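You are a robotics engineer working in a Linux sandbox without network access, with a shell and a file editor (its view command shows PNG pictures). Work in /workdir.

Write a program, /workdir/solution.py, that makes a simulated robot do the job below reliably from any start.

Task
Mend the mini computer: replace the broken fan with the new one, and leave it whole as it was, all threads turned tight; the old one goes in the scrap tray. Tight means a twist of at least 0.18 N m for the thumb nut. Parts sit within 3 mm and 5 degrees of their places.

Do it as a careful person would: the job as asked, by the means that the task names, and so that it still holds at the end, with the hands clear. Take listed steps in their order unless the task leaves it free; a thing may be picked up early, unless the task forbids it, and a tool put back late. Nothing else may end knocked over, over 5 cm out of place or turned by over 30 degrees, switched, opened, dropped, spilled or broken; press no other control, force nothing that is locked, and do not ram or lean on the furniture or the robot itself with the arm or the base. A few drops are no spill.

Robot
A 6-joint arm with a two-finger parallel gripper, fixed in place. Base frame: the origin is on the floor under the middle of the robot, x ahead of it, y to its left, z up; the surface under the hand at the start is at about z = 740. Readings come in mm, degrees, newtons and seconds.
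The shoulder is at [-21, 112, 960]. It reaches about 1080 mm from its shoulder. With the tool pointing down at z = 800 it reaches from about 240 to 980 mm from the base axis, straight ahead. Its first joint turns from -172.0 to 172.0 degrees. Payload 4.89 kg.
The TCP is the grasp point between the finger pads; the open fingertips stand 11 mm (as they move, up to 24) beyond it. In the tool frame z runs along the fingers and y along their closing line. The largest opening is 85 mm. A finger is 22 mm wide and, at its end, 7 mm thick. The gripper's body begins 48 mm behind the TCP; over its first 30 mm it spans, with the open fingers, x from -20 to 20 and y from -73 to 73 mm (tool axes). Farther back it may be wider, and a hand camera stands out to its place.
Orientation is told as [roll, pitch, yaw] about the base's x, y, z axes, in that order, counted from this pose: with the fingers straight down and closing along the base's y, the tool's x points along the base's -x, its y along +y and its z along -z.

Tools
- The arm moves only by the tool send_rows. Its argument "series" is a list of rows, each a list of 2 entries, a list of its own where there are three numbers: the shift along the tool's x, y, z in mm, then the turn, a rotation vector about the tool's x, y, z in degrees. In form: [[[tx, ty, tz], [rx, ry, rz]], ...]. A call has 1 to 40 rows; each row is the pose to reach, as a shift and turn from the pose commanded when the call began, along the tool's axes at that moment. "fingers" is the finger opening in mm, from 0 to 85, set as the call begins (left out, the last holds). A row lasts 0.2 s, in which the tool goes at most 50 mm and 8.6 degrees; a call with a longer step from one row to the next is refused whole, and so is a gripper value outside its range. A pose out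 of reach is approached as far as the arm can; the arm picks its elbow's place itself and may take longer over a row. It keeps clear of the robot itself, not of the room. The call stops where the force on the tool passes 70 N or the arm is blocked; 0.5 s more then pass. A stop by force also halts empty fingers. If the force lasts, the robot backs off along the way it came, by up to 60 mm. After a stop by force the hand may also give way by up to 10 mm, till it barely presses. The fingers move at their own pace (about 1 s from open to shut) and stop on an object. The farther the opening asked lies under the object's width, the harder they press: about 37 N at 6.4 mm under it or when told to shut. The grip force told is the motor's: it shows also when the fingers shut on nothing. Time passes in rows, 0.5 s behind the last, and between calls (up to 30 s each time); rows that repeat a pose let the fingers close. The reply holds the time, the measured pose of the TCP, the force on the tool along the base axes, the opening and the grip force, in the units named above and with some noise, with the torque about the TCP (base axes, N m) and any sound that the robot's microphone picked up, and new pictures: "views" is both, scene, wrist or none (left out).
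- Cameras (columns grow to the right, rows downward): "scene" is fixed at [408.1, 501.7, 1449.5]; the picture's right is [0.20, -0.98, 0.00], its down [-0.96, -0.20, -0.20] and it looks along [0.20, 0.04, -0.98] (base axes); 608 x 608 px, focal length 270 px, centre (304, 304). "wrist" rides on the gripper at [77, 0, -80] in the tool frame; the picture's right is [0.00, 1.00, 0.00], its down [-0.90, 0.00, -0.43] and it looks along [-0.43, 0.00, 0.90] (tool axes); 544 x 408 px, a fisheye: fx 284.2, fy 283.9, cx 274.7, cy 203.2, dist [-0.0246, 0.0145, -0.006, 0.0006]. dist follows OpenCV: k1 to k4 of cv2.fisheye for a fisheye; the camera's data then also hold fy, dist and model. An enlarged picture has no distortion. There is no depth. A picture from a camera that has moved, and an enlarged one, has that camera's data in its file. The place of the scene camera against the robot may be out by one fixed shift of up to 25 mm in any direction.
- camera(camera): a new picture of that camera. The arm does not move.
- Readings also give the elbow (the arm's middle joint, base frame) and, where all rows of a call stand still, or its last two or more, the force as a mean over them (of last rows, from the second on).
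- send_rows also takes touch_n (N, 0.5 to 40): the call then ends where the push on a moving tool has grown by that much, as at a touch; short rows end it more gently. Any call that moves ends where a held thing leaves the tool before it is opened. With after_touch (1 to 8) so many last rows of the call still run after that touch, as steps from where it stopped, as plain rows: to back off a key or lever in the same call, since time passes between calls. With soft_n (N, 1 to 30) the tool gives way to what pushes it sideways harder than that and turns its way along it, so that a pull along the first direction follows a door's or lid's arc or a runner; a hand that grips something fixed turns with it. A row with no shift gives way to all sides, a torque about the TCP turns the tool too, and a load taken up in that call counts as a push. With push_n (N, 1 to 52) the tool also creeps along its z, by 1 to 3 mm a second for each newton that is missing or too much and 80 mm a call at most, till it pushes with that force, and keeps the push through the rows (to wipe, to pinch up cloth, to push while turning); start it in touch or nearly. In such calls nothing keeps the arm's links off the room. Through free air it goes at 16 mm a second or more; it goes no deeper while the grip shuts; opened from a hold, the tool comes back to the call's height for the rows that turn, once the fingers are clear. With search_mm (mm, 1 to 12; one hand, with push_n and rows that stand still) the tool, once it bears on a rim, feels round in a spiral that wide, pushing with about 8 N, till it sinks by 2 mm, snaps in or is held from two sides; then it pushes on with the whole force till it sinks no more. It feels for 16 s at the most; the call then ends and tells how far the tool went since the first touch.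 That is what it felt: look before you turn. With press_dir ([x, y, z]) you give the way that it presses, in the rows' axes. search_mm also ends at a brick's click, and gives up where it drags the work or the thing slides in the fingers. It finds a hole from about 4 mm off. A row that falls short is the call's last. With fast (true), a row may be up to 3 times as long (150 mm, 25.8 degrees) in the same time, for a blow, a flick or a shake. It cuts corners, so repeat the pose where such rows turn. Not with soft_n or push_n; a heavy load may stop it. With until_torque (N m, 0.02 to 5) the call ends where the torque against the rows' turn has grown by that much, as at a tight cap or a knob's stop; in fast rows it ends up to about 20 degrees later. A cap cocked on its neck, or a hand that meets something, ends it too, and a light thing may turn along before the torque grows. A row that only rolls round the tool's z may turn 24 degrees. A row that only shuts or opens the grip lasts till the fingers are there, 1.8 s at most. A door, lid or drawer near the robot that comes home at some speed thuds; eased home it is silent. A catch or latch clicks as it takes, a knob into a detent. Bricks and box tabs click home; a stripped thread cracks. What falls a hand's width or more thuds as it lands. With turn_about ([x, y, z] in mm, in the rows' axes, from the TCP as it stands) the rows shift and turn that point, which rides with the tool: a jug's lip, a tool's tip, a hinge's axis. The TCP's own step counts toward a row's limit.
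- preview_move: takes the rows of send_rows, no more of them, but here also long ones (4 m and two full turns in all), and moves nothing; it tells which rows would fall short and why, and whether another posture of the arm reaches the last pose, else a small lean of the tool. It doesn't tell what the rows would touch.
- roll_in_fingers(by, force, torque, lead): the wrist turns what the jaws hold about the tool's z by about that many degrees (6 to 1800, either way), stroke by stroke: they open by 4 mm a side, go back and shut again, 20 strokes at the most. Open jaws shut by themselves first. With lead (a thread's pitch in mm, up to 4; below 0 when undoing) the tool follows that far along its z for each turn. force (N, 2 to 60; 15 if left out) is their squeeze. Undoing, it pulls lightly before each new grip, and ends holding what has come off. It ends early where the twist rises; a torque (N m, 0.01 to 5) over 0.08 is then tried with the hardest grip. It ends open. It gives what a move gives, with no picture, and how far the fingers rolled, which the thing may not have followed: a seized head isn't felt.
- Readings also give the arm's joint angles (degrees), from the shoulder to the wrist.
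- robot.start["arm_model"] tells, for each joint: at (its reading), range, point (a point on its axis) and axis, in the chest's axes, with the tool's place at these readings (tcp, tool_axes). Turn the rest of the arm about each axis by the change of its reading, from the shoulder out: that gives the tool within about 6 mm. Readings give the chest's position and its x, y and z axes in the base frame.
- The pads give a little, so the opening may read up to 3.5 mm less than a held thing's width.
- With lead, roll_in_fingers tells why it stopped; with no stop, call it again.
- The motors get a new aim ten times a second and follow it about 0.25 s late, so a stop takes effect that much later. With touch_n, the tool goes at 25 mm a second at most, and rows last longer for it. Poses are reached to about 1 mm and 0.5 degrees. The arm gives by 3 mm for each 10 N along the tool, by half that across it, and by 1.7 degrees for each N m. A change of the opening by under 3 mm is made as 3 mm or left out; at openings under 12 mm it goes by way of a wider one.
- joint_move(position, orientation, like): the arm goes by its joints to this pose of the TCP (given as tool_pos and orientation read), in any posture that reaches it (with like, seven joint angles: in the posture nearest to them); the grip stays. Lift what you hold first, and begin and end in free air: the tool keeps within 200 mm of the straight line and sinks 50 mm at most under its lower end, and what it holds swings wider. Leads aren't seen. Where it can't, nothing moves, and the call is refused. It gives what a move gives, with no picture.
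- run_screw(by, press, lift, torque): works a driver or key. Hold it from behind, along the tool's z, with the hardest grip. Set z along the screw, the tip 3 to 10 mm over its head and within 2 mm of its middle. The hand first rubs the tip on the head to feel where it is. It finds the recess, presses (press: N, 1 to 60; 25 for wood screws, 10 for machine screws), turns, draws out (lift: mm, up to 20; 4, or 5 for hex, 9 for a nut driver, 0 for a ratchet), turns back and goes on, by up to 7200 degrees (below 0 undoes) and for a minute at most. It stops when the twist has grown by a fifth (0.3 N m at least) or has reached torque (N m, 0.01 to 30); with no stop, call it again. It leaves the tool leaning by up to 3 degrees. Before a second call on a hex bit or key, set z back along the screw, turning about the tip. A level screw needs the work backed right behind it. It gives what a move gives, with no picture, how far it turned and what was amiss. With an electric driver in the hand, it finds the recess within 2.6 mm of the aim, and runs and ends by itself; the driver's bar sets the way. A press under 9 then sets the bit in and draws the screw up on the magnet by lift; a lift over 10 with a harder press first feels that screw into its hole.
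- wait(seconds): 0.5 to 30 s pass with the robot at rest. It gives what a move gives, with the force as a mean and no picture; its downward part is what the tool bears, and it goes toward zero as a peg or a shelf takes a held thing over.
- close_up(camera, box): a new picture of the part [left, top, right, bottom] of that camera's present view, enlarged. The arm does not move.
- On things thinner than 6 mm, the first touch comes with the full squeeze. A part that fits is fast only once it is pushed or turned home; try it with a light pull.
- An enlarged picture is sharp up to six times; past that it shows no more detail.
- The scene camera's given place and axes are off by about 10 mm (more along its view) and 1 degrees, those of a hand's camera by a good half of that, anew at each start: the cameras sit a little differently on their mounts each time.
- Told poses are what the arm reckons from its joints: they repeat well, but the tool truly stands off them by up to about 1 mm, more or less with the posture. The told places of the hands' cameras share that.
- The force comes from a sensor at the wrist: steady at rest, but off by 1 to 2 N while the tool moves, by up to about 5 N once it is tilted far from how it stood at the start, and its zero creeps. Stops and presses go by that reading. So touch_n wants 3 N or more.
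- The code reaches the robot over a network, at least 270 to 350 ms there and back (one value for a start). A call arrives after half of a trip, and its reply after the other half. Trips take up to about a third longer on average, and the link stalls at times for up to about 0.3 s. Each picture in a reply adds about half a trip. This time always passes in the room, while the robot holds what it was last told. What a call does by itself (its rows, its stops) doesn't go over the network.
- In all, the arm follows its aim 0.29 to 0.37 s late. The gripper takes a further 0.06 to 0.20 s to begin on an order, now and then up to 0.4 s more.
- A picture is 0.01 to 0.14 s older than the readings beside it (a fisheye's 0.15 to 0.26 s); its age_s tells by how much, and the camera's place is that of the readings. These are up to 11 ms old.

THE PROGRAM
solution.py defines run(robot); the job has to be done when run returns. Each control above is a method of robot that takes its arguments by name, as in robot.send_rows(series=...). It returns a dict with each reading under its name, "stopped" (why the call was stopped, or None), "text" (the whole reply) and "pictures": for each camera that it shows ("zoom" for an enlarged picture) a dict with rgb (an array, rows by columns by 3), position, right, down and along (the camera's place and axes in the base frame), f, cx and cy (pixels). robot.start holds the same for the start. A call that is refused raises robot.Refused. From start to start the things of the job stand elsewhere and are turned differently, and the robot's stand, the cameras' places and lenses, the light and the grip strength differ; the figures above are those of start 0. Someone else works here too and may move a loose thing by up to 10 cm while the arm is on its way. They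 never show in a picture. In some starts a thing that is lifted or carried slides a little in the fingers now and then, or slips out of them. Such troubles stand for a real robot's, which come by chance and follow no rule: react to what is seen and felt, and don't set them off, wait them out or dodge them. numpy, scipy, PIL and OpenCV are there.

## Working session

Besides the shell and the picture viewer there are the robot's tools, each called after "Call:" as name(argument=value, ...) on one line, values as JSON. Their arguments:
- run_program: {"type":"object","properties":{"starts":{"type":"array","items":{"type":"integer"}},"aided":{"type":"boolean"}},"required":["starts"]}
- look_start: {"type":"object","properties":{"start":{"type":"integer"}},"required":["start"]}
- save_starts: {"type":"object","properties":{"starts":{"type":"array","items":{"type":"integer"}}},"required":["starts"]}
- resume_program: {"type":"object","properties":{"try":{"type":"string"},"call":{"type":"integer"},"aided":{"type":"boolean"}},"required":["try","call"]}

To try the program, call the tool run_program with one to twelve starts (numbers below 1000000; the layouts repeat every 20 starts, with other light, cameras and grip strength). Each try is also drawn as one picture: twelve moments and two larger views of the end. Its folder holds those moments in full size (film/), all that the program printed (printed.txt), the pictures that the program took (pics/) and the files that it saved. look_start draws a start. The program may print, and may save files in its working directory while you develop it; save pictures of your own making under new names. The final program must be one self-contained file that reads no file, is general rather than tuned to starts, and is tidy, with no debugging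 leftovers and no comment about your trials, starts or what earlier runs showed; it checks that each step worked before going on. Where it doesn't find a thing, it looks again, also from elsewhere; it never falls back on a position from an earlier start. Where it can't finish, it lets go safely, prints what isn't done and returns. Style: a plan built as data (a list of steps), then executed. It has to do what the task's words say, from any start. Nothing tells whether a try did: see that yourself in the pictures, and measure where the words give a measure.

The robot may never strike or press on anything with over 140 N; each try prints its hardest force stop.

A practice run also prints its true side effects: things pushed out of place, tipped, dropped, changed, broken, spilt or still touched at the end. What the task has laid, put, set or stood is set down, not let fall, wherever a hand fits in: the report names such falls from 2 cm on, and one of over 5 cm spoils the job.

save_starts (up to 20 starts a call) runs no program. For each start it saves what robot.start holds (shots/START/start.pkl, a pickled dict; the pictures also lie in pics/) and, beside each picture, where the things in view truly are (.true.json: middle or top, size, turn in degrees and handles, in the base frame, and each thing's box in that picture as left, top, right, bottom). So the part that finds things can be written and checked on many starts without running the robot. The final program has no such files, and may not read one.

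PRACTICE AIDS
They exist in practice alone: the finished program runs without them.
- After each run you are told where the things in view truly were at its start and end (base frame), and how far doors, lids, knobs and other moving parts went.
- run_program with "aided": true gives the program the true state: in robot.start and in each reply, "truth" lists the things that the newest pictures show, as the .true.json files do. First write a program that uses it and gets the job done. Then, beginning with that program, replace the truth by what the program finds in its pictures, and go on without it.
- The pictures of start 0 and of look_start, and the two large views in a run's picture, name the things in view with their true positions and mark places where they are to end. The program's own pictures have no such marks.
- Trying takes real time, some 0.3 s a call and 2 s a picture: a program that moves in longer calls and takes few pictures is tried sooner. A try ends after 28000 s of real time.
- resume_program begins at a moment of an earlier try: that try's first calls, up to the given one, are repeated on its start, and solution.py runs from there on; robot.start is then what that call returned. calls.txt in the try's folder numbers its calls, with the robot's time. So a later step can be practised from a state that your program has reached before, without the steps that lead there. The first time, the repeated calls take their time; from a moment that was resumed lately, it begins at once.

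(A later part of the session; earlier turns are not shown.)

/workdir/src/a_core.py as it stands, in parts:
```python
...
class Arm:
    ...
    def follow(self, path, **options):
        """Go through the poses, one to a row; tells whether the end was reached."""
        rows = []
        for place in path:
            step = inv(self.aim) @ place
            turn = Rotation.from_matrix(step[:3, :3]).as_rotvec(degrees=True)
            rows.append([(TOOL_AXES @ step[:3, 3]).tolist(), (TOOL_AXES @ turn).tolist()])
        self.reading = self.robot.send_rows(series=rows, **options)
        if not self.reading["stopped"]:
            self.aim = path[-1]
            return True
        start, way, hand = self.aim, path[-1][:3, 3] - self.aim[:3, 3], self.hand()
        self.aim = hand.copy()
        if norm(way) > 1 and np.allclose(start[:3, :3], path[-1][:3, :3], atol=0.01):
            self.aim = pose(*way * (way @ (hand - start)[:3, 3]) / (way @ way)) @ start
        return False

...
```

```bash
cd /workdir; grep -v "  true\|   err" runs/015_start0/log.txt | sed -e 's/send_rows //; s/.series.: //; s/-> pNone.*//' | cut -c1-215 | awk '/^ 16[0-9] /{p=1} p' | head -175
```

```text
 160 t377.4 {5, 'end': [-0.3, -0.0, 40.7, 0.0, -0.0, -0.0]} -> p[661.0, 250.5, 815.0] o[0.1, 0.0, 0.0] F[0.4, 0.8, -0.2] T[-0.13, 0.04, 0.01] w69.1 g0.1 j10.7 
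 161 t379.0 {2, 'end': [-0.0, -0.4, 1.3, 0.1, -0.0, 0.1]} -> p[661.1, 249.6, 813.0] o[0.1, 0.0, 0.0] F[0.5, 0.5, 0.3] T[-0.08, 0.08, 0.03] w69.1 g0.0 j10.6 
 162 t380.6 {2, 'end': [0.0, 0.3, 0.8, 0.1, -0.0, 0.1]} -> p[661.1, 249.6, 812.2] o[0.1, 0.0, -0.5] F[0.6, 0.4, 0.7] T[-0.07, 0.07, 0.04] w69.1 g0.0 j11.1 
 163 t383.4 {9, 'touch_n': 4, 'end': [0.0, 0.1, 30.0, 0.0, -0.0, 0.0]} -> p[661.4, 249.6, 782.9] o[0.1, 0.0, -0.5] F[0.5, 0.4, 0.6] T[-0.06, 0.07, 0.04] w69.1 g0.1 j11.1 
 164 t385.1 {1, 'fingers': 49.0, 'end': [0.0, 0.0, -0.0, 0.0, -0.0, 0.0]} -> p[661.4, 249.9, 783.3] o[0.2, -0.1, -0.5] F[0.58, 1.14, 0.78] T[-0.03, 0.06, 0.06] w58.8 g32.5 j11.1 
 165 t386.6 {2, 'end': [-0.0, -0.0, -3.0, 0.0, -0.0, 0.0]} -> p[661.4, 249.9, 785.0] o[0.0, 0.0, -0.5] F[0.7, 0.1, -0.5] T[-0.02, 0.08, 0.04] w58.8 g32.0 j11.2 heard: pop 
 166 t388.1 {2, 'end': [-0.0, -0.0, -1.5, 0.0, -0.0, 0.0]} -> p[661.5, 250.3, 787.3] o[0.1, 0.0, -0.5] F[0.2, 0.3, -0.3] T[-0.05, 0.02, 0.01] w58.8 g31.9 j11.2 
 167 t392.6 {17, 'touch_n': 5, 'end': [-0.0, -0.2, -68.4, 0.0, -0.0, 0.0]} -> p[661.1, 249.8, 854.8] o[0.1, 0.0, -0.5] F[0.5, 0.7, -0.3] T[-0.1, 0.07, 0.0] w58.8 g32.2 j11.2 
 168 t395.2 {7, 'end': [1.1, -146.9, 0.4, -0.1, 0.0, 0.2]} -> p[659.2, 103.4, 855.5] o[0.0, 0.0, -0.5] F[0.7, 0.7, 0.1] T[-0.11, 0.1, 0.02] w58.8 g31.9 j-2.5 
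 169 tNone close_up {'camera': 'wrist', 'box': [153, 131, 376, 367]} 
      refine DUCT [658.86, 103.46, 830.1, -0.28, 0.23, -0.26] 0.99 hand: [-0.34, 0.05, -25.4, -0.28, 0.23, 0.24]
      refine DUCT [658.97, 103.49, 830.11, -0.0, 0.01, -0.2] 0.93 hand: [-0.23, 0.09, -25.39, -0.0, 0.01, 0.3]
 170 t397.8 {5, 'end': [0.1, -0.0, 56.6, -0.0, -0.0, -0.1]} -> p[659.3, 103.1, 798.9] o[0.1, -0.1, -0.5] F[0.2, 0.1, 0.1] T[-0.03, 0.02, 0.01] w58.8 g32.5 j-2.5 
 171 t401.4 {13, 'touch_n': 3, 'end': [0.0, -0.0, 38.0, -0.0, -0.0, -0.0]} -> p[659.4, 103.3, 765.2] o[0.1, -0.1, -0.5] F[0.4, 0.3, 0.8] T[-0.05, 0.0, 0.02] w58.8 g32.4 j-2.5 stopped in row 13: the force on the tool
 172 t403.1 {1, 'fingers': 69.0, 'end': [-0.0, 0.0, 0.0, -0.0, -0.0, -0.0]} -> p[659.4, 103.3, 765.2] o[0.1, -0.1, -0.5] F[0.35, 0.38, 0.52] T[-0.05, 0.04, 0.02] w69.1 g0.0 j-2.5 
 173 t407.9 {19, 'touch_n': 5, 'end': [-0.0, 0.0, -90.3, -0.0, -0.0, -0.0]} -> p[659.0, 103.3, 855.3] o[0.1, -0.1, -0.5] F[0.2, 0.4, -0.2] T[-0.08, 0.05, 0.03] w69.1 g0.1 j-2.5 
===== lay_aside air duct state 173 mount [-76.15, 3.99, 73.87, 155.11, 0.38, 88.96] bench 739.53 case [637.94, 250.13, 739.53, 0.0, 0.0, -0.17]
 174 t410.4 {7, 'fingers': 60, 'end': [22.2, 147.0, -0.0, 0.0, 0.0, -0.3]} -> p[638.1, 250.6, 855.3] o[-0.1, 0.0, 0.0] F[0.6, 0.3, 0.0] T[-0.05, 0.07, 0.0] w60.0 g0.1 j11.2 
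 175 tNone close_up {'camera': 'wrist', 'box': [105, 49, 437, 313]} 
      refine CASE [638.14, 249.96, 739.58, -0.0, 0.0, -0.14] 0.91 hand: [0.04, -0.44, -115.72, 0.1, 0.0, -0.14]
 176 tNone close_up {'camera': 'wrist', 'box': [213, 149, 327, 252]} 
      refine OLD_FAN [638.04, 250.01, 757.53, -0.0, 0.0, -0.14] 0.99 hand: [-0.06, -0.42, -97.77, 0.1, 0.0, -0.14]
 177 t413.6 {4, 'end': [-0.1, -0.1, 39.4, 0.0, 0.0, -0.0]} -> p[638.5, 250.5, 815.7] o[-0.1, 0.0, 0.0] F[0.6, 0.2, 0.9] T[-0.04, 0.11, 0.03] w60.0 g0.1 j11.2 
 178 t415.1 {2, 'end': [0.3, -0.3, 0.9, -0.1, 0.0, 0.1]} -> p[638.6, 249.7, 815.0] o[-0.1, 0.0, 0.0] F[0.5, 0.3, 0.5] T[-0.03, 0.08, 0.03] w60.0 g0.1 j11.1 
 179 t416.5 {2, 'end': [0.4, 0.2, 1.3, -0.1, 0.0, 0.1]} -> p[637.4, 250.4, 814.1] o[-0.1, 0.0, 0.0] F[0.6, 0.1, 0.5] T[0.0, 0.09, 0.05] w60.0 g0.1 j11.2 
 180 t419.4 {9, 'touch_n': 4, 'end': [-0.0, -0.1, 30.0, 0.0, -0.0, 0.0]} -> p[637.8, 250.5, 783.6] o[-0.1, 0.0, 0.0] F[0.6, 0.1, 0.8] T[-0.02, 0.1, 0.03] w60.0 g0.0 j11.2 
 181 t421.3 {1, 'fingers': 40.0, 'end': [-0.0, 0.0, 0.0, 0.0, -0.0, 0.0]} -> p[637.8, 250.3, 783.8] o[-0.1, 0.0, -0.5] F[0.76, -0.34, 0.96] T[-0.11, 0.12, 0.06] w49.9 g32.4 j11.7 
 182 t422.8 {2, 'end': [0.0, 0.0, -3.0, 0.0, -0.0, 0.0]} -> p[637.8, 250.3, 786.7] o[-0.1, 0.0, -0.5] F[0.0, 0.5, 0.2] T[-0.1, 0.03, 0.0] w49.9 g32.9 j11.7 
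 183 t424.3 {2, 'end': [0.0, 0.0, -1.5, 0.0, -0.0, 0.0]} -> p[637.8, 250.4, 787.7] o[-0.1, 0.0, -0.5] F[0.1, 0.3, -0.1] T[-0.07, 0.02, 0.02] w49.9 g32.8 j11.7 
 184 t428.7 {17, 'touch_n': 5, 'end': [0.0, 0.2, -67.1, 0.0, -0.0, 0.0]} -> p[637.4, 250.5, 855.4] o[-0.1, 0.0, -0.5] F[0.1, 0.3, -0.3] T[-0.08, 0.04, 0.0] w49.9 g32.5 j11.7 
 185 t432.0 {10, 'end': [-68.9, 230.0, 0.6, 0.1, -0.0, -0.4]} -> p[707.5, 479.9, 855.0] o[0.0, 0.1, 0.0] F[0.5, 0.0, 0.2] T[-0.03, 0.07, 0.01] w49.9 g32.8 j27.0 
 186 tNone close_up {'camera': 'wrist', 'box': [146, 99, 394, 283]} 
      refine TRAY [707.95, 480.6, 739.57, -0.0, -0.0, 89.81] 0.7 hand: [0.65, 0.7, -115.43, -0.1, -0.0, 89.81]
 187 tNone close_up {'camera': 'wrist', 'box': [182, 201, 352, 332]} 
      refine OLD_FAN [708.17, 480.03, 828.39, 0.05, 0.03, 0.24] 0.81 hand: [0.72, 0.13, -26.61, 0.05, -0.07, 0.24]
      refine OLD_FAN [708.1, 480.04, 828.45, 0.0, 0.1, 0.2] 0.81 hand: [0.65, 0.14, -26.55, 0.0, -0.0, 0.2]
 188 t435.3 {5, 'end': [0.3, 1.0, 51.4, -0.0, 0.0, 0.5]} -> p[707.0, 480.7, 803.7] o[-0.2, 0.1, -0.5] F[0.7, 0.5, 0.6] T[-0.09, 0.1, 0.03] w49.9 g32.7 j27.6 
 189 t439.0 {13, 'touch_n': 3, 'end': [-0.0, -0.0, 38.0, -0.0, -0.0, -0.0]} -> p[707.3, 481.1, 769.8] o[-0.2, 0.0, -0.5] F[0.7, 0.3, 1.1] T[-0.03, 0.04, 0.01] w49.9 g32.4 j27.6 stopped in row 13: the force on the to
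 190 t440.5 {1, 'fingers': 60.0, 'end': [-0.0, 0.0, 0.0, -0.0, -0.0, -0.0]} -> p[707.3, 481.1, 769.8] o[-0.2, 0.1, -0.5] F[0.54, 0.39, 0.62] T[-0.05, 0.1, 0.01] w60.0 g0.1 j27.6 
 191 t445.2 {18, 'touch_n': 5, 'end': [0.0, 0.0, -85.7, -0.0, -0.0, -0.0]} -> p[707.3, 481.0, 854.9] o[-0.2, 0.0, -0.5] F[0.4, 0.5, 0.2] T[-0.07, 0.08, 0.0] w60.0 g0.2 j27.6 
===== scrap broken fan state 191 mount [-76.15, 3.99, 73.87, 155.11, 0.38, 88.96] bench 739.53 case [638.14, 249.96, 739.53, 0.0, 0.0, -0.14]
 192 t446.8 {3, 'fingers': 60, 'end': [-0.0, -0.0, -0.0, 0.0, -0.0, -29.9]} -> p[707.6, 481.1, 855.8] o[-0.1, 0.1, 29.6] F[0.5, 0.3, 0.4] T[-0.05, 0.06, -0.02] w60.0 g0.0 j-2.5 
 193 t449.5 {8, 'fingers': 60, 'end': [140.2, 19.9, -0.0, 0.0, 0.0, -36.3]} -> p[575.7, 428.8, 855.5] o[-0.2, 0.2, 66.0] F[0.5, 0.7, 0.3] T[-0.1, 0.04, 0.02] w60.0 g0.0 j-37.7 
 194 tNone close_up {'camera': 'wrist', 'box': [205, 128, 339, 250]} 
      refine NEW_FAN [576.2, 428.91, 739.55, -0.0, -0.0, -24.37] 0.64 hand: [0.71, -0.01, -115.95, 0.2, 0.2, -90.37]
 195 t452.1 {5, 'end': [-0.4, -0.6, 57.4, 0.0, 0.0, 0.2]} -> p[575.7, 429.0, 797.8] o[-0.2, 0.2, 66.0] F[0.3, 0.3, 0.3] T[-0.07, 0.03, 0.01] w60.0 g0.1 j-37.6 
 196 t453.6 {2, 'end': [-0.1, -0.3, 1.0, -0.1, -0.1, 0.3]} -> p[576.9, 429.0, 797.0] o[0.1, -0.2, 65.5] F[0.3, 0.3, 0.5] T[-0.06, 0.06, 0.03] w60.0 g0.0 j-37.3 
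 197 t455.1 {2, 'end': [0.3, 0.4, 1.2, 0.1, 0.1, -0.1]} -> p[575.8, 428.8, 796.1] o[0.1, -0.2, 65.5] F[0.5, 0.4, 0.5] T[-0.08, 0.08, 0.04] w60.0 g0.1 j-37.3 
 198 t458.1 {9, 'touch_n': 4, 'end': [-0.0, -0.0, 30.0, 0.0, 0.0, -0.0]} -> p[576.3, 429.0, 765.7] o[0.1, -0.2, 65.5] F[0.5, 0.4, 0.4] T[-0.08, 0.05, 0.02] w60.0 g0.0 j-37.3 
 199 t459.8 {1, 'fingers': 40.0, 'end': [-0.0, -0.0, 0.0, 0.0, 0.0, -0.0]} -> p[576.3, 429.0, 765.9] o[0.1, -0.2, 65.5] F[0.43, 0.44, 0.67] T[-0.08, 0.03, 0.01] w49.9 g33.4 j-37.3 
 200 t465.3 {22, 'touch_n': 5, 'end': [0.0, 0.1, -89.6, 0.0, 0.0, -0.0]} -> p[575.8, 428.8, 855.2] o[0.1, -0.2, 65.5] F[0.3, 0.3, 0.0] T[-0.03, 0.03, 0.0] w49.9 g32.7 j-37.3 
 201 t468.8 {12, 'end': [136.9, -130.9, -0.1, 0.1, -0.0, 65.7]} -> p[638.4, 250.8, 855.4] o[-0.3, 0.1, -0.2] F[0.5, 0.6, 0.1] T[-0.11, 0.08, 0.0] w49.9 g33.4 j11.5 
 202 tNone close_up {'camera': 'wrist', 'box': [105, 49, 436, 313]} 
      refine CASE [638.08, 250.47, 739.58, -0.0, 0.0, -0.14] 0.87 hand: [-0.12, 0.27, -115.82, 0.3, -0.1, 0.05]
 203 tNone close_up {'camera': 'wrist', 'box': [182, 200, 353, 332]} 
      refine NEW_FAN [638.64, 250.74, 828.27, -0.27, -0.48, -90.26] 0.76 hand: [0.29, 0.08, -27.13, -0.17, -0.18, -90.06]
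      refine NEW_FAN [638.63, 250.74, 828.28, -0.28, -0.47, -90.25] 0.78 hand: [0.27, 0.09, -27.12, -0.18, -0.17, -90.05]
      refine NEW_FAN [638.82, 250.74, 828.11, -0.1, -0.3, -90.18] 0.83 hand: [0.47, 0.08, -27.29, -0.0, -0.0, -89.98]
 204 t472.2 {5, 'end': [0.7, 0.5, 55.2, -0.0, 0.0, -0.1]} -> p[638.0, 250.5, 800.1] o[-0.3, 0.0, -0.2] F[0.6, -0.1, 0.5] T[-0.02, 0.09, 0.05] w49.9 g32.8 j11.5 
 205 tNone close_up {'camera': 'wrist', 'box': [184, 201, 352, 331]} 
      refine NEW_FAN [638.33, 250.5, 772.91, -0.16, -0.31, -90.17] 0.79 hand: [0.33, 0.15, -27.19, -0.16, -0.01, -89.97]
      refine NEW_FAN [638.49, 250.5, 772.79, -0.0, -0.3, -90.18] 0.81 hand: [0.49, 0.14, -27.31, -0.0, -0.0, -89.98]
 206 t474.8 {4, 'end': [0.0, -0.1, 7.6, 0.0, 0.0, 0.0]} -> p[637.7, 250.4, 792.8] o[-0.3, 0.1, -0.2] F[0.6, 0.8, 0.4] T[-0.11, 0.1, 0.04] w49.9 g33.2 j11.5 
 207 t476.3 {2, 'end': [0.1, -0.1, 1.2, -0.2, -0.1, -0.0]} -> p[637.8, 250.5, 791.4] o[0.2, 0.2, -0.2] F[0.2, 0.1, 0.1] T[-0.01, 0.04, 0.04] w49.9 g33.2 j11.3 
 208 t477.8 {2, 'end': [0.1, -0.1, 1.1, 0.1, -0.1, -0.0]} -> p[637.9, 250.3, 790.1] o[0.2, 0.2, -0.2] F[0.4, 0.1, 0.4] T[-0.03, 0.04, 0.04] w49.9 g32.8 j11.3 
 209 t480.4 {7, 'touch_n': 3, 'end': [0.0, -0.0, 8.6, 0.0, 0.0, -0.0]} -> p[638.3, 250.2, 784.2] o[0.1, -0.2, -0.2] F[0.8, 0.6, 1.2] T[-0.11, 0.01, 0.06] w49.9 g32.5 j11.2 stopped in row 7: the force on the tool cha
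 210 t482.1 {1, 'fingers': 60.0, 'end': [-0.0, 0.0, 0.0, 0.0, 0.0, -0.0]} -> p[638.3, 250.2, 784.2] o[0.2, -0.2, -0.2] F[0.38, 0.5, 0.84] T[-0.11, 0.07, 0.05] w60.0 g0.1 j11.2 
 211 t486.2 {15, 'touch_n': 5, 'end': [-0.3, 0.1, -71.3, 0.0, 0.0, -0.0]} -> p[637.6, 250.4, 855.3] o[0.2, -0.2, -0.2] F[0.3, 0.6, 0.2] T[-0.1, 0.07, 0.03] w60.0 g0.0 j11.3 
===== install new fan state 211 mount [-76.15, 3.99, 73.87, 155.11, 0.38, 88.96] bench 739.53 case [638.08, 250.47, 739.53, 0.0, 0.0, -0.14]
 212 t488.7 {7, 'fingers': 69, 'end': [-22.1, -146.7, -0.1, 0.1, 0.2, 0.1]} -> p[659.7, 103.9, 855.8] o[0.2, -0.2, -0.2] F[0.4, 0.2, 0.4] T[-0.04, 0.05, 0.03] w68.8 g0.0 j-2.8 
 213 tNone close_up {'camera': 'wrist', 'box': [197, 93, 340, 275]} 
      refine DUCT [658.39, 103.51, 739.54, 0.0, -0.0, -0.41] 1.0 hand: [-1.72, -0.8, -116.25, -0.2, 0.2, -0.21]
 214 t491.4 {5, 'end': [0.8, 0.1, 58.7, -0.0, -0.0, 0.2]} -> p[658.8, 104.0, 797.1] o[0.2, -0.1, -0.2] F[0.5, 0.1, 0.4] T[-0.04, 0.09, 0.03] w68.8 g0.1 j-2.8 
 215 t492.9 {2, 'end': [0.3, -0.3, 1.4, 0.1, 0.1, 0.1]} -> p[658.2, 103.7, 795.3] o[-0.3, 0.1, -0.5] F[0.3, 0.4, 0.1] T[-0.05, 0.04, 0.05] w68.8 g0.1 j-2.3 
 216 t494.3 {2, 'end': [-0.1, -0.1, 1.0, -0.2, -0.1, -0.1]} -> p[658.2, 103.5, 794.2] o[-0.3, 0.1, -0.5] F[0.6, 0.6, 0.5] T[-0.09, 0.08, 0.05] w68.8 g0.1 j-2.3 
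 217 t497.2 {9, 'touch_n': 4, 'end': [0.0, -0.0, 30.0, 0.0, 0.0, -0.0]} -> p[658.0, 103.6, 764.8] o[-0.2, 0.1, -0.5] F[0.4, 0.5, 0.7] T[-0.08, 0.06, 0.03] w68.8 g0.1 j-2.3 
 218 t498.9 {1, 'fingers': 49.0, 'end': [0.0, 0.0, 0.0, 0.0, 0.0, -0.0]} -> p[658.1, 103.5, 764.9] o[0.2, 0.1, -0.5] F[0.65, 0.32, 0.75] T[-0.06, 0.11, 0.04] w58.8 g34.1 j-2.5 
 219 t504.4 {22, 'touch_n': 5, 'end': [-0.0, 0.1, -91.1, 0.0, 0.0, -0.0]} -> p[658.7, 103.7, 855.3] o[0.2, 0.2, -0.5] F[0.3, 0.5, -0.4] T[-0.08, 0.0, 0.01] w58.8 g33.9 j-2.5 
 220 t506.9 {7, 'end': [-1.0, 147.4, 0.2, 0.1, 0.0, -0.3]} -> p[660.4, 250.7, 855.6] o[0.0, 0.2, -0.1] F[0.9, 0.1, 0.1] T[-0.03, 0.13, 0.02] w58.8 g33.9 j10.9 
 221 tNone close_up {'camera': 'wrist', 'box': [104, 49, 436, 294]} 
      refine CASE [637.96, 250.15, 739.58, 0.0, 0.01, -0.18] 0.99 hand: [-22.03, -0.59, -116.1, 0.0, -0.19, -0.08]
 222 tNone close_up {'camera': 'wrist', 'box': [154, 134, 377, 367]} 
      refine DUCT [660.88, 250.75, 830.46, -0.28, 0.2, -0.11] 1.0 hand: [0.57, 0.05, -25.14, -0.28, -0.0, -0.01]
      refine DUCT [660.87, 250.8, 830.48, -0.0, 0.2, -0.08] 1.0 hand: [0.56, 0.1, -25.12, -0.0, -0.0, 0.02]
 223 t510.2 {5, 'end': [0.4, -0.4, 45.3, -0.0, 0.0, -0.0]} -> p[660.4, 250.8, 810.1] o[0.0, -0.1, -0.1] F[0.6, 0.4, 0.1] T[-0.06, 0.09, 0.03] w58.8 g34.2 j10.9 
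 224 tNone close_up {'camera': 'wrist', 'box': [154, 135, 378, 367]} 
      refine DUCT [661.02, 250.86, 784.95, -0.26, -0.1, -0.1] 1.0 hand: [0.57, 0.06, -25.15, -0.26, 0.0, -0.0]
      refine DUCT [661.01, 250.89, 784.97, -0.0, -0.1, -0.08] 1.0 hand: [0.57, 0.09, -25.13, -0.0, -0.0, 0.02]
 225 t512.7 {4, 'end': [0.0, 0.0, 7.6, 0.0, 0.0, -0.0]} -> p[660.4, 250.7, 802.6] o[0.0, -0.1, -0.1] F[0.4, 0.1, 0.2] T[-0.01, 0.06, 0.04] w58.8 g34.2 j10.9 
 226 t514.2 {2, 'end': [0.2, -0.5, 1.2, -0.0, 0.1, 0.1]} -> p[660.7, 249.7, 801.3] o[0.0, -0.1, -0.1] F[0.1, 0.8, 0.5] T[-0.12, 0.0, 0.02] w58.8 g33.9 j10.8 
 227 t515.7 {2, 'end': [0.4, 0.2, 1.1, -0.0, 0.1, 0.1]} -> p[659.5, 249.6, 800.3] o[0.0, -0.1, -0.1] F[0.2, 0.4, 0.3] T[-0.06, 0.03, 0.02] w58.8 g33.9 j10.8 
 228 t519.5 {16, 'touch_n': 3, 'end': [-0.1, -0.0, 20.6, 0.0, -0.0, -0.0]} -> p[660.2, 249.8, 784.5] o[0.0, -0.1, -0.1] F[0.8, 0.4, 1.4] T[-0.06, 0.08, 0.05] w58.8 g33.3 j10.8 stopped in row 15: the force on the too
 229 t521.3 {4, 'touch_n': 5, 'end': [-0.0, -0.0, 4.8, 0.0, -0.0, -0.0]} -> p[660.1, 249.9, 784.4] o[0.0, -0.1, -0.1] F[1.1, 0.5, 1.5] T[-0.02, 0.07, 0.03] w58.8 g33.9 j10.8 stopped in row 4: the force on the tool c
 230 t523.3 {4, 'touch_n': 7, 'end': [-0.0, -0.0, 4.7, 0.0, -0.0, -0.0]} -> p[660.1, 249.9, 784.4] o[0.0, 0.0, -0.1] F[0.7, 0.5, 1.9] T[-0.04, 0.09, 0.04] w58.8 g33.6 j10.8 stopped in row 4: the force on the tool ch
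 231 t526.0 {8, 'touch_n': 24, 'end': [-0.0, -0.0, 10.0, 0.0, -0.0, -0.0]} -> p[660.7, 250.0, 782.8] o[0.1, 0.0, 0.0] F[-0.3, 0.1, 20.5] T[-0.05, 0.36, 0.05] w58.8 g33.9 j10.7 heard: snap 
 232 t528.4 {1, 'fingers': 69.0, 'end': [0.0, -0.0, 0.0, 0.0, -0.0, -0.0]} -> p[660.7, 250.0, 782.9] o[0.1, -0.1, -0.1] F[0.51, 0.34, 0.9] T[-0.05, 0.07, 0.05] w69.1 g0.0 j10.7 
 233 t532.9 {17, 'touch_n': 5, 'end': [0.2, 0.0, -81.1, 0.0, -0.0, -0.0]} -> p[659.7, 249.7, 855.1] o[0.1, 0.0, -0.1] F[0.2, 0.3, -0.1] T[-0.03, 0.03, -0.01] w69.1 g0.1 j10.7 
===== install air duct state 233 mount [-76.15, 3.99, 73.87, 155.11, 0.38, 88.96] bench 739.53 case [637.96, 250.15, 739.53, 0.0, 0.0, -0.18]
 234 t535.7 {9, 'fingers': 64, 'end': [-31.1, -236.5, -0.1, 0.0, -0.2, -0.3]} -> p[689.9, 12.9, 855.4] o[-0.1, -0.2, 0.0] F[0.6, 0.5, 0.3] T[-0.11, 0.12, 0.01] w64.0 g0.1 j-11.1 
 235 tNone close_up {'camera': 'wrist', 'box': [205, 52, 336, 291]} 
      refine CADDY [689.36, 12.83, 739.52, -0.0, 0.01, -0.08] 0.72 hand: [-0.95, 0.14, -115.88, 0.1, 0.21, -0.08]
 236 t538.4 {5, 'end': [-0.1, -0.2, 58.7, 0.0, 0.0, 0.0]} -> p[689.8, 13.3, 797.0] o[-0.1, 0.0, 0.0] F[0.4, -0.1, 0.5] T[0.02, 0.04, 0.04] w64.0 g0.0 j-11.0 
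 237 t539.9 {2, 'end': [0.3, -0.3, 1.3, -0.1, 0.0, 0.1]} -> p[688.9, 13.0, 795.0] o[-0.1, 0.0, 0.0] F[0.6, 0.2, 0.3] T[-0.04, 0.09, 0.05] w64.0 g0.1 j-11.1 
 238 t541.3 {2, 'end': [-0.3, -0.1, 0.7, -0.1, 0.0, 0.1]} -> p[689.6, 13.1, 794.2] o[-0.1, 0.0, 0.0] F[0.0, 0.6, 0.8] T[-0.1, -0.01, 0.03] w64.0 g0.0 j-11.1 
 239 t544.2 {9, 'touch_n': 4, 'end': [-0.0, -0.1, 30.0, 0.0, -0.0, -0.0]} -> p[689.6, 12.8, 764.5] o[-0.1, 0.0, 0.0] F[0.6, 0.2, 0.7] T[-0.02, 0.1, 0.03] w64.0 g0.0 j-11.1 
 240 t545.9 {1, 'fingers': 44.0, 'end': [0.0, 0.0, 0.0, 0.0, -0.0, -0.0]} -> p[689.6, 12.8, 764.6] o[-0.1, 0.0, 0.0] F[0.53, 0.38, 1.12] T[-0.14, 0.04, 0.04] w54.0 g33.7 j-11.0 
 241 t551.4 {22, 'touch_n': 5, 'end': [0.0, 0.2, -90.7, 0.0, -0.0, -0.0]} -> p[689.3, 13.0, 854.7] o[-0.1, 0.0, 0.0] F[0.3, 0.3, -1.3] T[-0.09, 0.04, 0.03] w54.0 g33.8 j-11.1 
 242 t552.8 {2, 'end': [0.0, 0.0, 0.0, 0.0, 0.0, -33.4]} -> p[689.3, 13.4, 855.6] o[0.0, 0.0, 33.1] F[0.6, 0.1, -1.2] T[0.02, 0.09, 0.04] w54.0 g33.7 j-44.2 
 243 t556.2 {11, 'end': [-87.3, 227.3, 0.6, 0.1, 0.1, -56.7]} -> p[638.2, 251.0, 854.7] o[0.0, 0.1, 89.9] F[0.2, 0.0, -0.6] T[0.0, 0.02, 0.03] w54.0 g34.0 j-78.7 
 244 tNone close_up {'camera': 'wrist', 'box': [105, 49, 437, 338]} 
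      refine CASE [637.95, 250.12, 739.57, -0.01, 0.0, -0.13] 0.89 hand: [-0.68, 0.25, -115.13, 0.09, 0.0, -90.03]
 245 tNone close_up {'camera': 'wrist', 'box': [168, 55, 363, 367]} 
      refine CADDY [638.06, 250.69, 829.5, 0.08, 0.19, 89.82] 0.91 hand: [-0.26, 0.14, -25.2, 0.08, 0.09, -0.08]
      refine CADDY [638.07, 250.69, 829.44, 0.0, 0.11, 89.82] 0.92 hand: [-0.27, 0.13, -25.26, 0.0, 0.01, -0.08]
 246 t559.5 {4, 'end': [-0.0, -0.1, 14.3, -0.0, 0.0, -0.1]} -> p[638.4, 251.0, 841.1] o[0.0, 0.1, 89.8] F[0.7, 0.0, -0.1] T[-0.01, 0.11, 0.03] w54.0 g34.1 j-78.6 
 247 tNone close_up {'camera': 'wrist', 'box': [168, 55, 363, 367]} 
      refine CADDY [638.25, 250.69, 815.89, 0.11, 0.18, 89.72] 0.91 hand: [-0.26, 0.15, -25.21, 0.11, 0.08, -0.08]
      refine CADDY [638.26, 250.69, 815.83, 0.0, 0.1, 89.72] 0.93 hand: [-0.27, 0.13, -25.27, 0.0, 0.0, -0.08]
 248 t562.0 {4, 'end': [-0.0, -0.0, 7.6, 0.0, 0.0, -0.0]} -> p[638.3, 250.9, 833.2] o[0.0, 0.1, 89.8] F[0.8, 0.7, -0.6] T[-0.09, 0.11, 0.04] w54.0 g34.3 j-78.6 
 249 t563.5 {2, 'end': [0.4, 0.1, 0.9, 0.0, -0.1, -0.1]} -> p[638.5, 250.4, 832.7] o[0.0, 0.1, 89.8] F[0.5, 0.8, -0.6] T[-0.1, 0.1, 0.03] w54.0 g34.1 j-78.7 
 250 t564.9 {2, 'end': [0.0, 0.3, 1.4, 0.0, -0.1, -0.1]} -> p[638.4, 250.4, 831.2] o[0.0, 0.1, 90.3] F[0.7, 0.3, -0.7] T[-0.06, 0.13, 0.04] w54.0 g33.8 j-79.2 
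 251 t571.0 {26, 'touch_n': 3, 'end': [0.1, 0.0, 33.1, -0.0, 0.0, -0.0]} -> p[638.3, 250.7, 801.5] o[0.0, -0.1, 90.3] F[0.6, 0.4, 0.5] T[-0.01, 0.07, 0.02] w54.0 g33.9 j-79.2 stopped in row 26: the force on the tool
 252 t572.7 {1, 'fingers': 64.0, 'end': [-0.0, 0.0, 0.0, -0.0, 0.0, -0.0]} -> p[638.3, 250.7, 801.5] o[0.0, -0.1, 90.3] F[0.72, 0.4, 0.48] T[-0.07, 0.11, 0.03] w64.3 g0.0 j-79.2 
 253 t576.0 {11, 'touch_n': 5, 'end': [-0.1, -0.0, -54.0, -0.0, 0.0, -0.0]} -> p[637.7, 250.7, 855.3] o[0.0, -0.1, 90.3] F[0.6, 0.4, 0.3] T[-0.06, 0.09, 0.01] w64.3 g0.0 j-79.2 
===== install drive caddy state 253 mount [-76.15, 3.99, 73.87, 155.11, 0.38, 88.96] bench 739.53 case [637.95, 250.12, 739.53, 0.0, 0.0, -0.13]
 254 t578.7 {8, 'fingers': 28, 'end': [121.9, 129.1, -0.3, 0.0, 0.1, 0.4]} -> p[509.3, 128.0, 855.4] o[0.0, 0.1, 89.9] F[0.5, 0.4, 0.7] T[-0.07, 0.08, 0.04] w28.3 g0.1 j-90.6 
 255 tNone close_up {'camera': 'wrist', 'box': [233, 52, 308, 293]} 
      refine BRACE [509.04, 127.28, 739.54, 0.0, -0.0, 89.78] 0.96 hand: [-0.52, 0.26, -115.87, 0.0, -0.1, -0.12]
 256 t582.0 {8, 'end': [0.0, 0.0, 0.0, 0.0, 0.0, 171.9]} -> p[509.4, 128.1, 855.4] o[-0.2, 0.0, -82.3] F[0.6, 0.5, 0.5] T[-0.07, 0.08, 0.05] w28.3 g0.0 j81.5 
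 257 t584.1 {5, 'end': [-0.5, 0.0, 0.0, 0.0, 0.0, 8.1]} -> p[509.6, 127.3, 855.6] o[-0.2, 0.0, -90.1] F[0.5, 0.5, 0.4] T[-0.09, 0.1, 0.0] w28.3 g0.0 j89.3 
 258 t586.1 {5, 'end': [-0.0, 0.0, 57.9, 0.0, 0.0, -0.0]} -> p[509.2, 127.2, 797.9] o[-0.2, 0.0, -90.1] F[0.4, 0.4, 0.2] T[-0.06, 0.07, 0.04] w28.3 g0.0 j89.3 
 259 t587.6 {2, 'end': [0.1, -0.1, 1.4, -0.1, 0.0, 0.1]} -> p[509.2, 127.2, 796.4] o[-0.2, 0.0, -90.1] F[0.2, 0.3, 0.6] T[-0.06, 0.06, 0.05] w28.3 g0.0 j89.2 
 260 t589.1 {2, 'end': [0.1, -0.1, 1.2, -0.1, 0.0, 0.1]} -> p[508.9, 127.2, 795.4] o[0.3, 0.1, -90.1] F[0.1, -0.1, 0.5] T[0.02, 0.04, 0.04] w28.3 g0.1 j89.2 
 261 t591.9 {9, 'touch_n': 4, 'end': [-0.0, -0.1, 30.0, 0.0, 0.0, 0.0]} -> p[509.6, 127.3, 765.0] o[0.3, 0.1, -90.1] F[0.7, 0.5, 0.3] T[-0.09, 0.11, 0.05] w28.3 g0.1 j89.2 
 262 t593.6 {1, 'fingers': 8.0, 'end': [0.0, -0.0, 0.0, 0.0, 0.0, 0.0]} -> p[509.5, 127.3, 765.0] o[0.3, 0.1, -90.1] F[0.7, 0.42, 0.53] T[-0.11, 0.08, 0.06] w18.0 g30.9 j89.2 
 263 t599.0 {22, 'touch_n': 5, 'end': [0.0, 0.4, -90.5, 0.0, 0.0, 0.0]} -> p[509.0, 127.4, 855.5] o[0.3, 0.1, -90.1] F[0.5, 0.4, -0.6] T[-0.08, 0.11, 0.04] w18.0 g30.9 j89.2 
 264 t601.7 {8, 'end': [123.6, 128.7, 0.6, 0.3, -0.0, -0.4]} -> p[638.0, 250.3, 855.5] o[0.3, 0.1, -90.1] F[0.3, 0.4, -0.2] T[-0.08, 0.04, 0.03] w18.0 g31.1 j101.2 
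 265 tNone close_up {'camera': 'wrist', 'box': [104, 49, 435, 338]} 
      refine CASE [638.11, 249.71, 739.59, 0.0, 0.0, -0.09] 0.94 hand: [0.79, -0.49, -115.91, -0.1, 0.3, 90.01]
 266 tNone close_up {'camera': 'wrist', 'box': [217, 53, 307, 367]} 
      refine BRACE [638.26, 250.38, 829.9, 0.01, 0.05, 89.74] 0.86 hand: [-0.04, 0.13, -25.61, 0.31, 0.15, 179.84]
 267 t604.8 {4, 'end': [-0.5, -0.6, 13.9, -0.3, 0.1, -0.1]} -> p[638.2, 250.6, 841.6] o[0.3, 0.1, -90.1] F[0.4, 0.1, 0.1] T[-0.04, 0.09, 0.04] w18.0 g31.4 j101.3 
 268 tNone close_up {'camera': 'wrist', 'box': [220, 53, 309, 367]} 
      refine BRACE [638.47, 250.7, 816.02, 0.01, 0.03, 89.74] 0.91 hand: [-0.05, 0.14, -25.58, 0.31, 0.13, 179.84]
 269 t607.3 {4, 'end': [-0.0, -0.1, 7.6, 0.0, -0.0, 0.0]} -> p[638.0, 249.9, 833.6] o[0.3, 0.1, -90.1] F[0.4, 0.2, 0.1] T[-0.04, 0.06, 0.05] w18.0 g30.8 j101.2 
 270 t608.7 {2, 'end': [-0.2, -0.1, 0.9, -0.0, 0.0, -0.1]} -> p[638.2, 250.1, 832.8] o[0.3, 0.2, -89.6] F[0.6, 0.5, -0.1] T[-0.08, 0.1, 0.03] w18.0 g31.0 j100.7 
 271 t610.2 {2, 'end': [-0.4, -0.3, 1.2, -0.0, -0.1, 0.2]} -> p[637.7, 249.4, 832.4] o[0.3, 0.1, -90.1] F[0.5, 0.3, -0.3] T[-0.04, 0.09, 0.03] w18.0 g31.4 j101.2 
 272 t614.4 {17, 'touch_n': 3, 'end': [-0.0, -0.1, 21.2, 0.0, 0.0, -0.0]} -> p[637.7, 249.7, 813.7] o[0.3, 0.1, -90.1] F[0.6, 0.6, 0.8] T[-0.05, 0.05, 0.05] w18.0 g30.4 j101.2 stopped in row 17: the force on the too
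 273 t616.1 {1, 'fingers': 28.0, 'end': [-0.0, 0.0, 0.0, 0.0, 0.0, -0.0]} -> p[637.6, 249.7, 813.7] o[0.3, 0.2, -90.1] F[0.54, 0.47, 0.45] T[-0.09, 0.08, 0.06] w28.1 g0.0 j101.2 
 274 t619.0 {9, 'touch_n': 5, 'end': [0.1, 0.2, -41.8, 0.0, 0.0, -0.0]} -> p[637.4, 249.4, 855.7] o[0.3, 0.1, -90.1] F[0.5, -0.1, 0.4] T[-0.01, 0.09, 0.02] w28.1 g0.0 j101.2 
===== install brace state 274 mount [-76.15, 3.99, 73.87, 155.11, 0.38, 88.96] bench 739.53 case [638.11, 249.71, 739.53, 0.0, 0.0, -0.09]
 275 t620.9 {3, 'fingers': 35, 'end': [-0.0, 0.0, 0.0, 0.0, 0.0, -35.1]} -> p[637.4, 249.5, 855.6] o[0.2, -0.3, -54.9] F[0.2, 0.5, 0.2] T[-0.09, 0.04, 0.02] w35.2 g0.0 j66.1 
 276 t624.0 {10, 'fingers': 35, 'end': [-144.1, -184.4, -0.8, 0.2, 0.2, -54.8]} -> p[569.8, 25.5, 855.7] o[-0.1, 0.1, -0.1] F[0.7, 0.4, 0.4] T[-0.06, 0.11, 0.01] w35.2 g0.1 j-12.2 
 277 tNone close_up {'camera': 'wrist', 'box': [231, 152, 312, 229]} 
      refine NUT [570.34, 24.23, 739.54, -0.0, -0.0, -120.47] 0.99 hand: [0.75, -1.06, -116.16, 0.04, 0.14, -120.37]
 278 t626.7 {5, 'end': [-1.2, -0.9, 55.9, 0.0, 0.0, 0.3]} -> p[569.8, 24.8, 799.7] o[0.1, -0.1, -0.6] F[0.7, 0.6, 0.7] T[-0.07, 0.1, 0.02] w35.2 g0.1 j-11.9 
 279 t628.2 {2, 'end': [-0.4, -0.4, 1.3, 0.1, 0.1, -0.1]} -> p[570.8, 24.3, 798.1] o[0.1, -0.1, -0.6] F[0.5, 0.2, 0.5] T[-0.04, 0.08, 0.04] w35.2 g0.1 j-11.9 
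 280 t629.6 {2, 'end': [0.3, -0.0, 1.0, 0.1, 0.1, -0.1]} -> p[570.2, 24.1, 797.7] o[0.0, 0.2, -0.3] F[0.2, 0.6, 0.7] T[-0.08, 0.06, 0.04] w35.2 g0.1 j-12.2 
 281 t632.6 {9, 'touch_n': 4, 'end': [-0.1, 0.1, 30.0, 0.0, 0.0, -0.0]} -> p[570.3, 24.3, 767.6] o[0.0, 0.2, -0.3] F[-0.1, -0.2, 0.5] T[0.03, -0.02, 0.02] w35.2 g0.1 j-12.2 
 282 t634.3 {1, 'fingers': 15.0, 'end': [-0.0, 0.0, 0.0, 0.0, 0.0, -0.0]} -> p[570.3, 24.3, 767.6] o[0.0, 0.2, -0.3] F[-0.06, 0.04, 0.48] T[-0.01, -0.01, 0.03] w24.8 g32.7 j-12.2 
 283 t639.6 {21, 'touch_n': 5, 'end': [0.2, -0.2, -88.2, 0.0, 0.0, -0.0]} -> p[570.5, 24.3, 855.4] o[0.0, 0.2, -0.3] F[0.6, -0.1, 0.1] T[0.01, 0.1, 0.03] w24.8 g33.2 j-12.2 
===== pick_up right thumb nut state 283 mount [-76.15, 3.99, 73.87, 155.11, 0.38, 88.96] bench 739.53 case [638.11, 249.71, 739.53, 0.0, 0.0, -0.09]
 284 t641.2 {3, 'end': [0.0, 0.0, 0.0, 0.0, 0.0, -48.0]} -> p[570.6, 24.3, 855.2] o[0.0, 0.2, 47.8] F[0.9, 0.3, 0.0] T[-0.04, 0.14, 0.02] w25.2 g34.1 j-60.2 
 285 t644.2 {9, 'end': [-162.3, 56.2, -0.6, 0.1, -0.2, -42.3]} -> p[638.1, 182.4, 855.5] o[-0.2, -0.1, 90.1] F[0.3, 0.0, 0.3] T[0.0, 0.04, 0.04] w25.2 g33.7 j-85.4 
 286 tNone close_up {'camera': 'wrist', 'box': [116, 139, 430, 367]} 
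      refine CASE [637.81, 250.32, 739.55, -0.01, 0.0, -0.08] 0.99 hand: [67.72, 0.58, -116.06, -0.11, 0.2, -90.18]
 287 tNone close_up {'camera': 'wrist', 'box': [224, 233, 314, 311]} 
      refine NUT [638.12, 182.38, 828.09, 0.55, -0.23, -35.03] 0.82 hand: [-0.07, 0.07, -27.41, 0.35, -0.12, -125.13]
      refine NUT [638.03, 181.31, 829.29, 0.2, -0.1, -35.4] 0.82 hand: [-1.14, 0.16, -26.21, 0.0, 0.0, -125.5]
 288 t647.3 {4, 'end': [-1.8, 0.2, 13.4, -0.0, 0.0, -5.3]} -> p[637.9, 184.3, 842.2] o[0.2, -0.1, 95.6] F[0.7, 0.3, 0.3] T[-0.05, 0.11, 0.05] w25.2 g33.7 j-90.7 
 289 tNone close_up {'camera': 'wrist', 'box': [225, 231, 316, 313]} 
      refine NUT [637.77, 183.85, 815.25, 0.25, 0.25, -37.29] 1.0 hand: [-0.48, 0.08, -26.95, 0.32, 0.04, -132.89]
      refine NUT [637.75, 183.77, 815.28, -0.06, 0.21, -37.49] 1.0 hand: [-0.56, 0.1, -26.92, 0.0, 0.0, -133.09]
 290 t649.8 {4, 'end': [0.6, 0.1, 6.9, -0.0, -0.0, -7.6]} -> p[637.8, 183.6, 835.0] o[0.2, -0.1, 102.8] F[0.2, 0.3, 0.7] T[-0.02, 0.01, 0.05] w25.2 g33.0 j-97.9 
 291 t651.2 {2, 'end': [0.5, 0.2, 1.0, 0.1, 0.1, -0.1]} -> p[638.2, 182.7, 834.1] o[0.2, -0.1, 103.3] F[0.6, 0.2, 0.1] T[-0.03, 0.08, 0.03] w25.2 g34.2 j-98.5 
```

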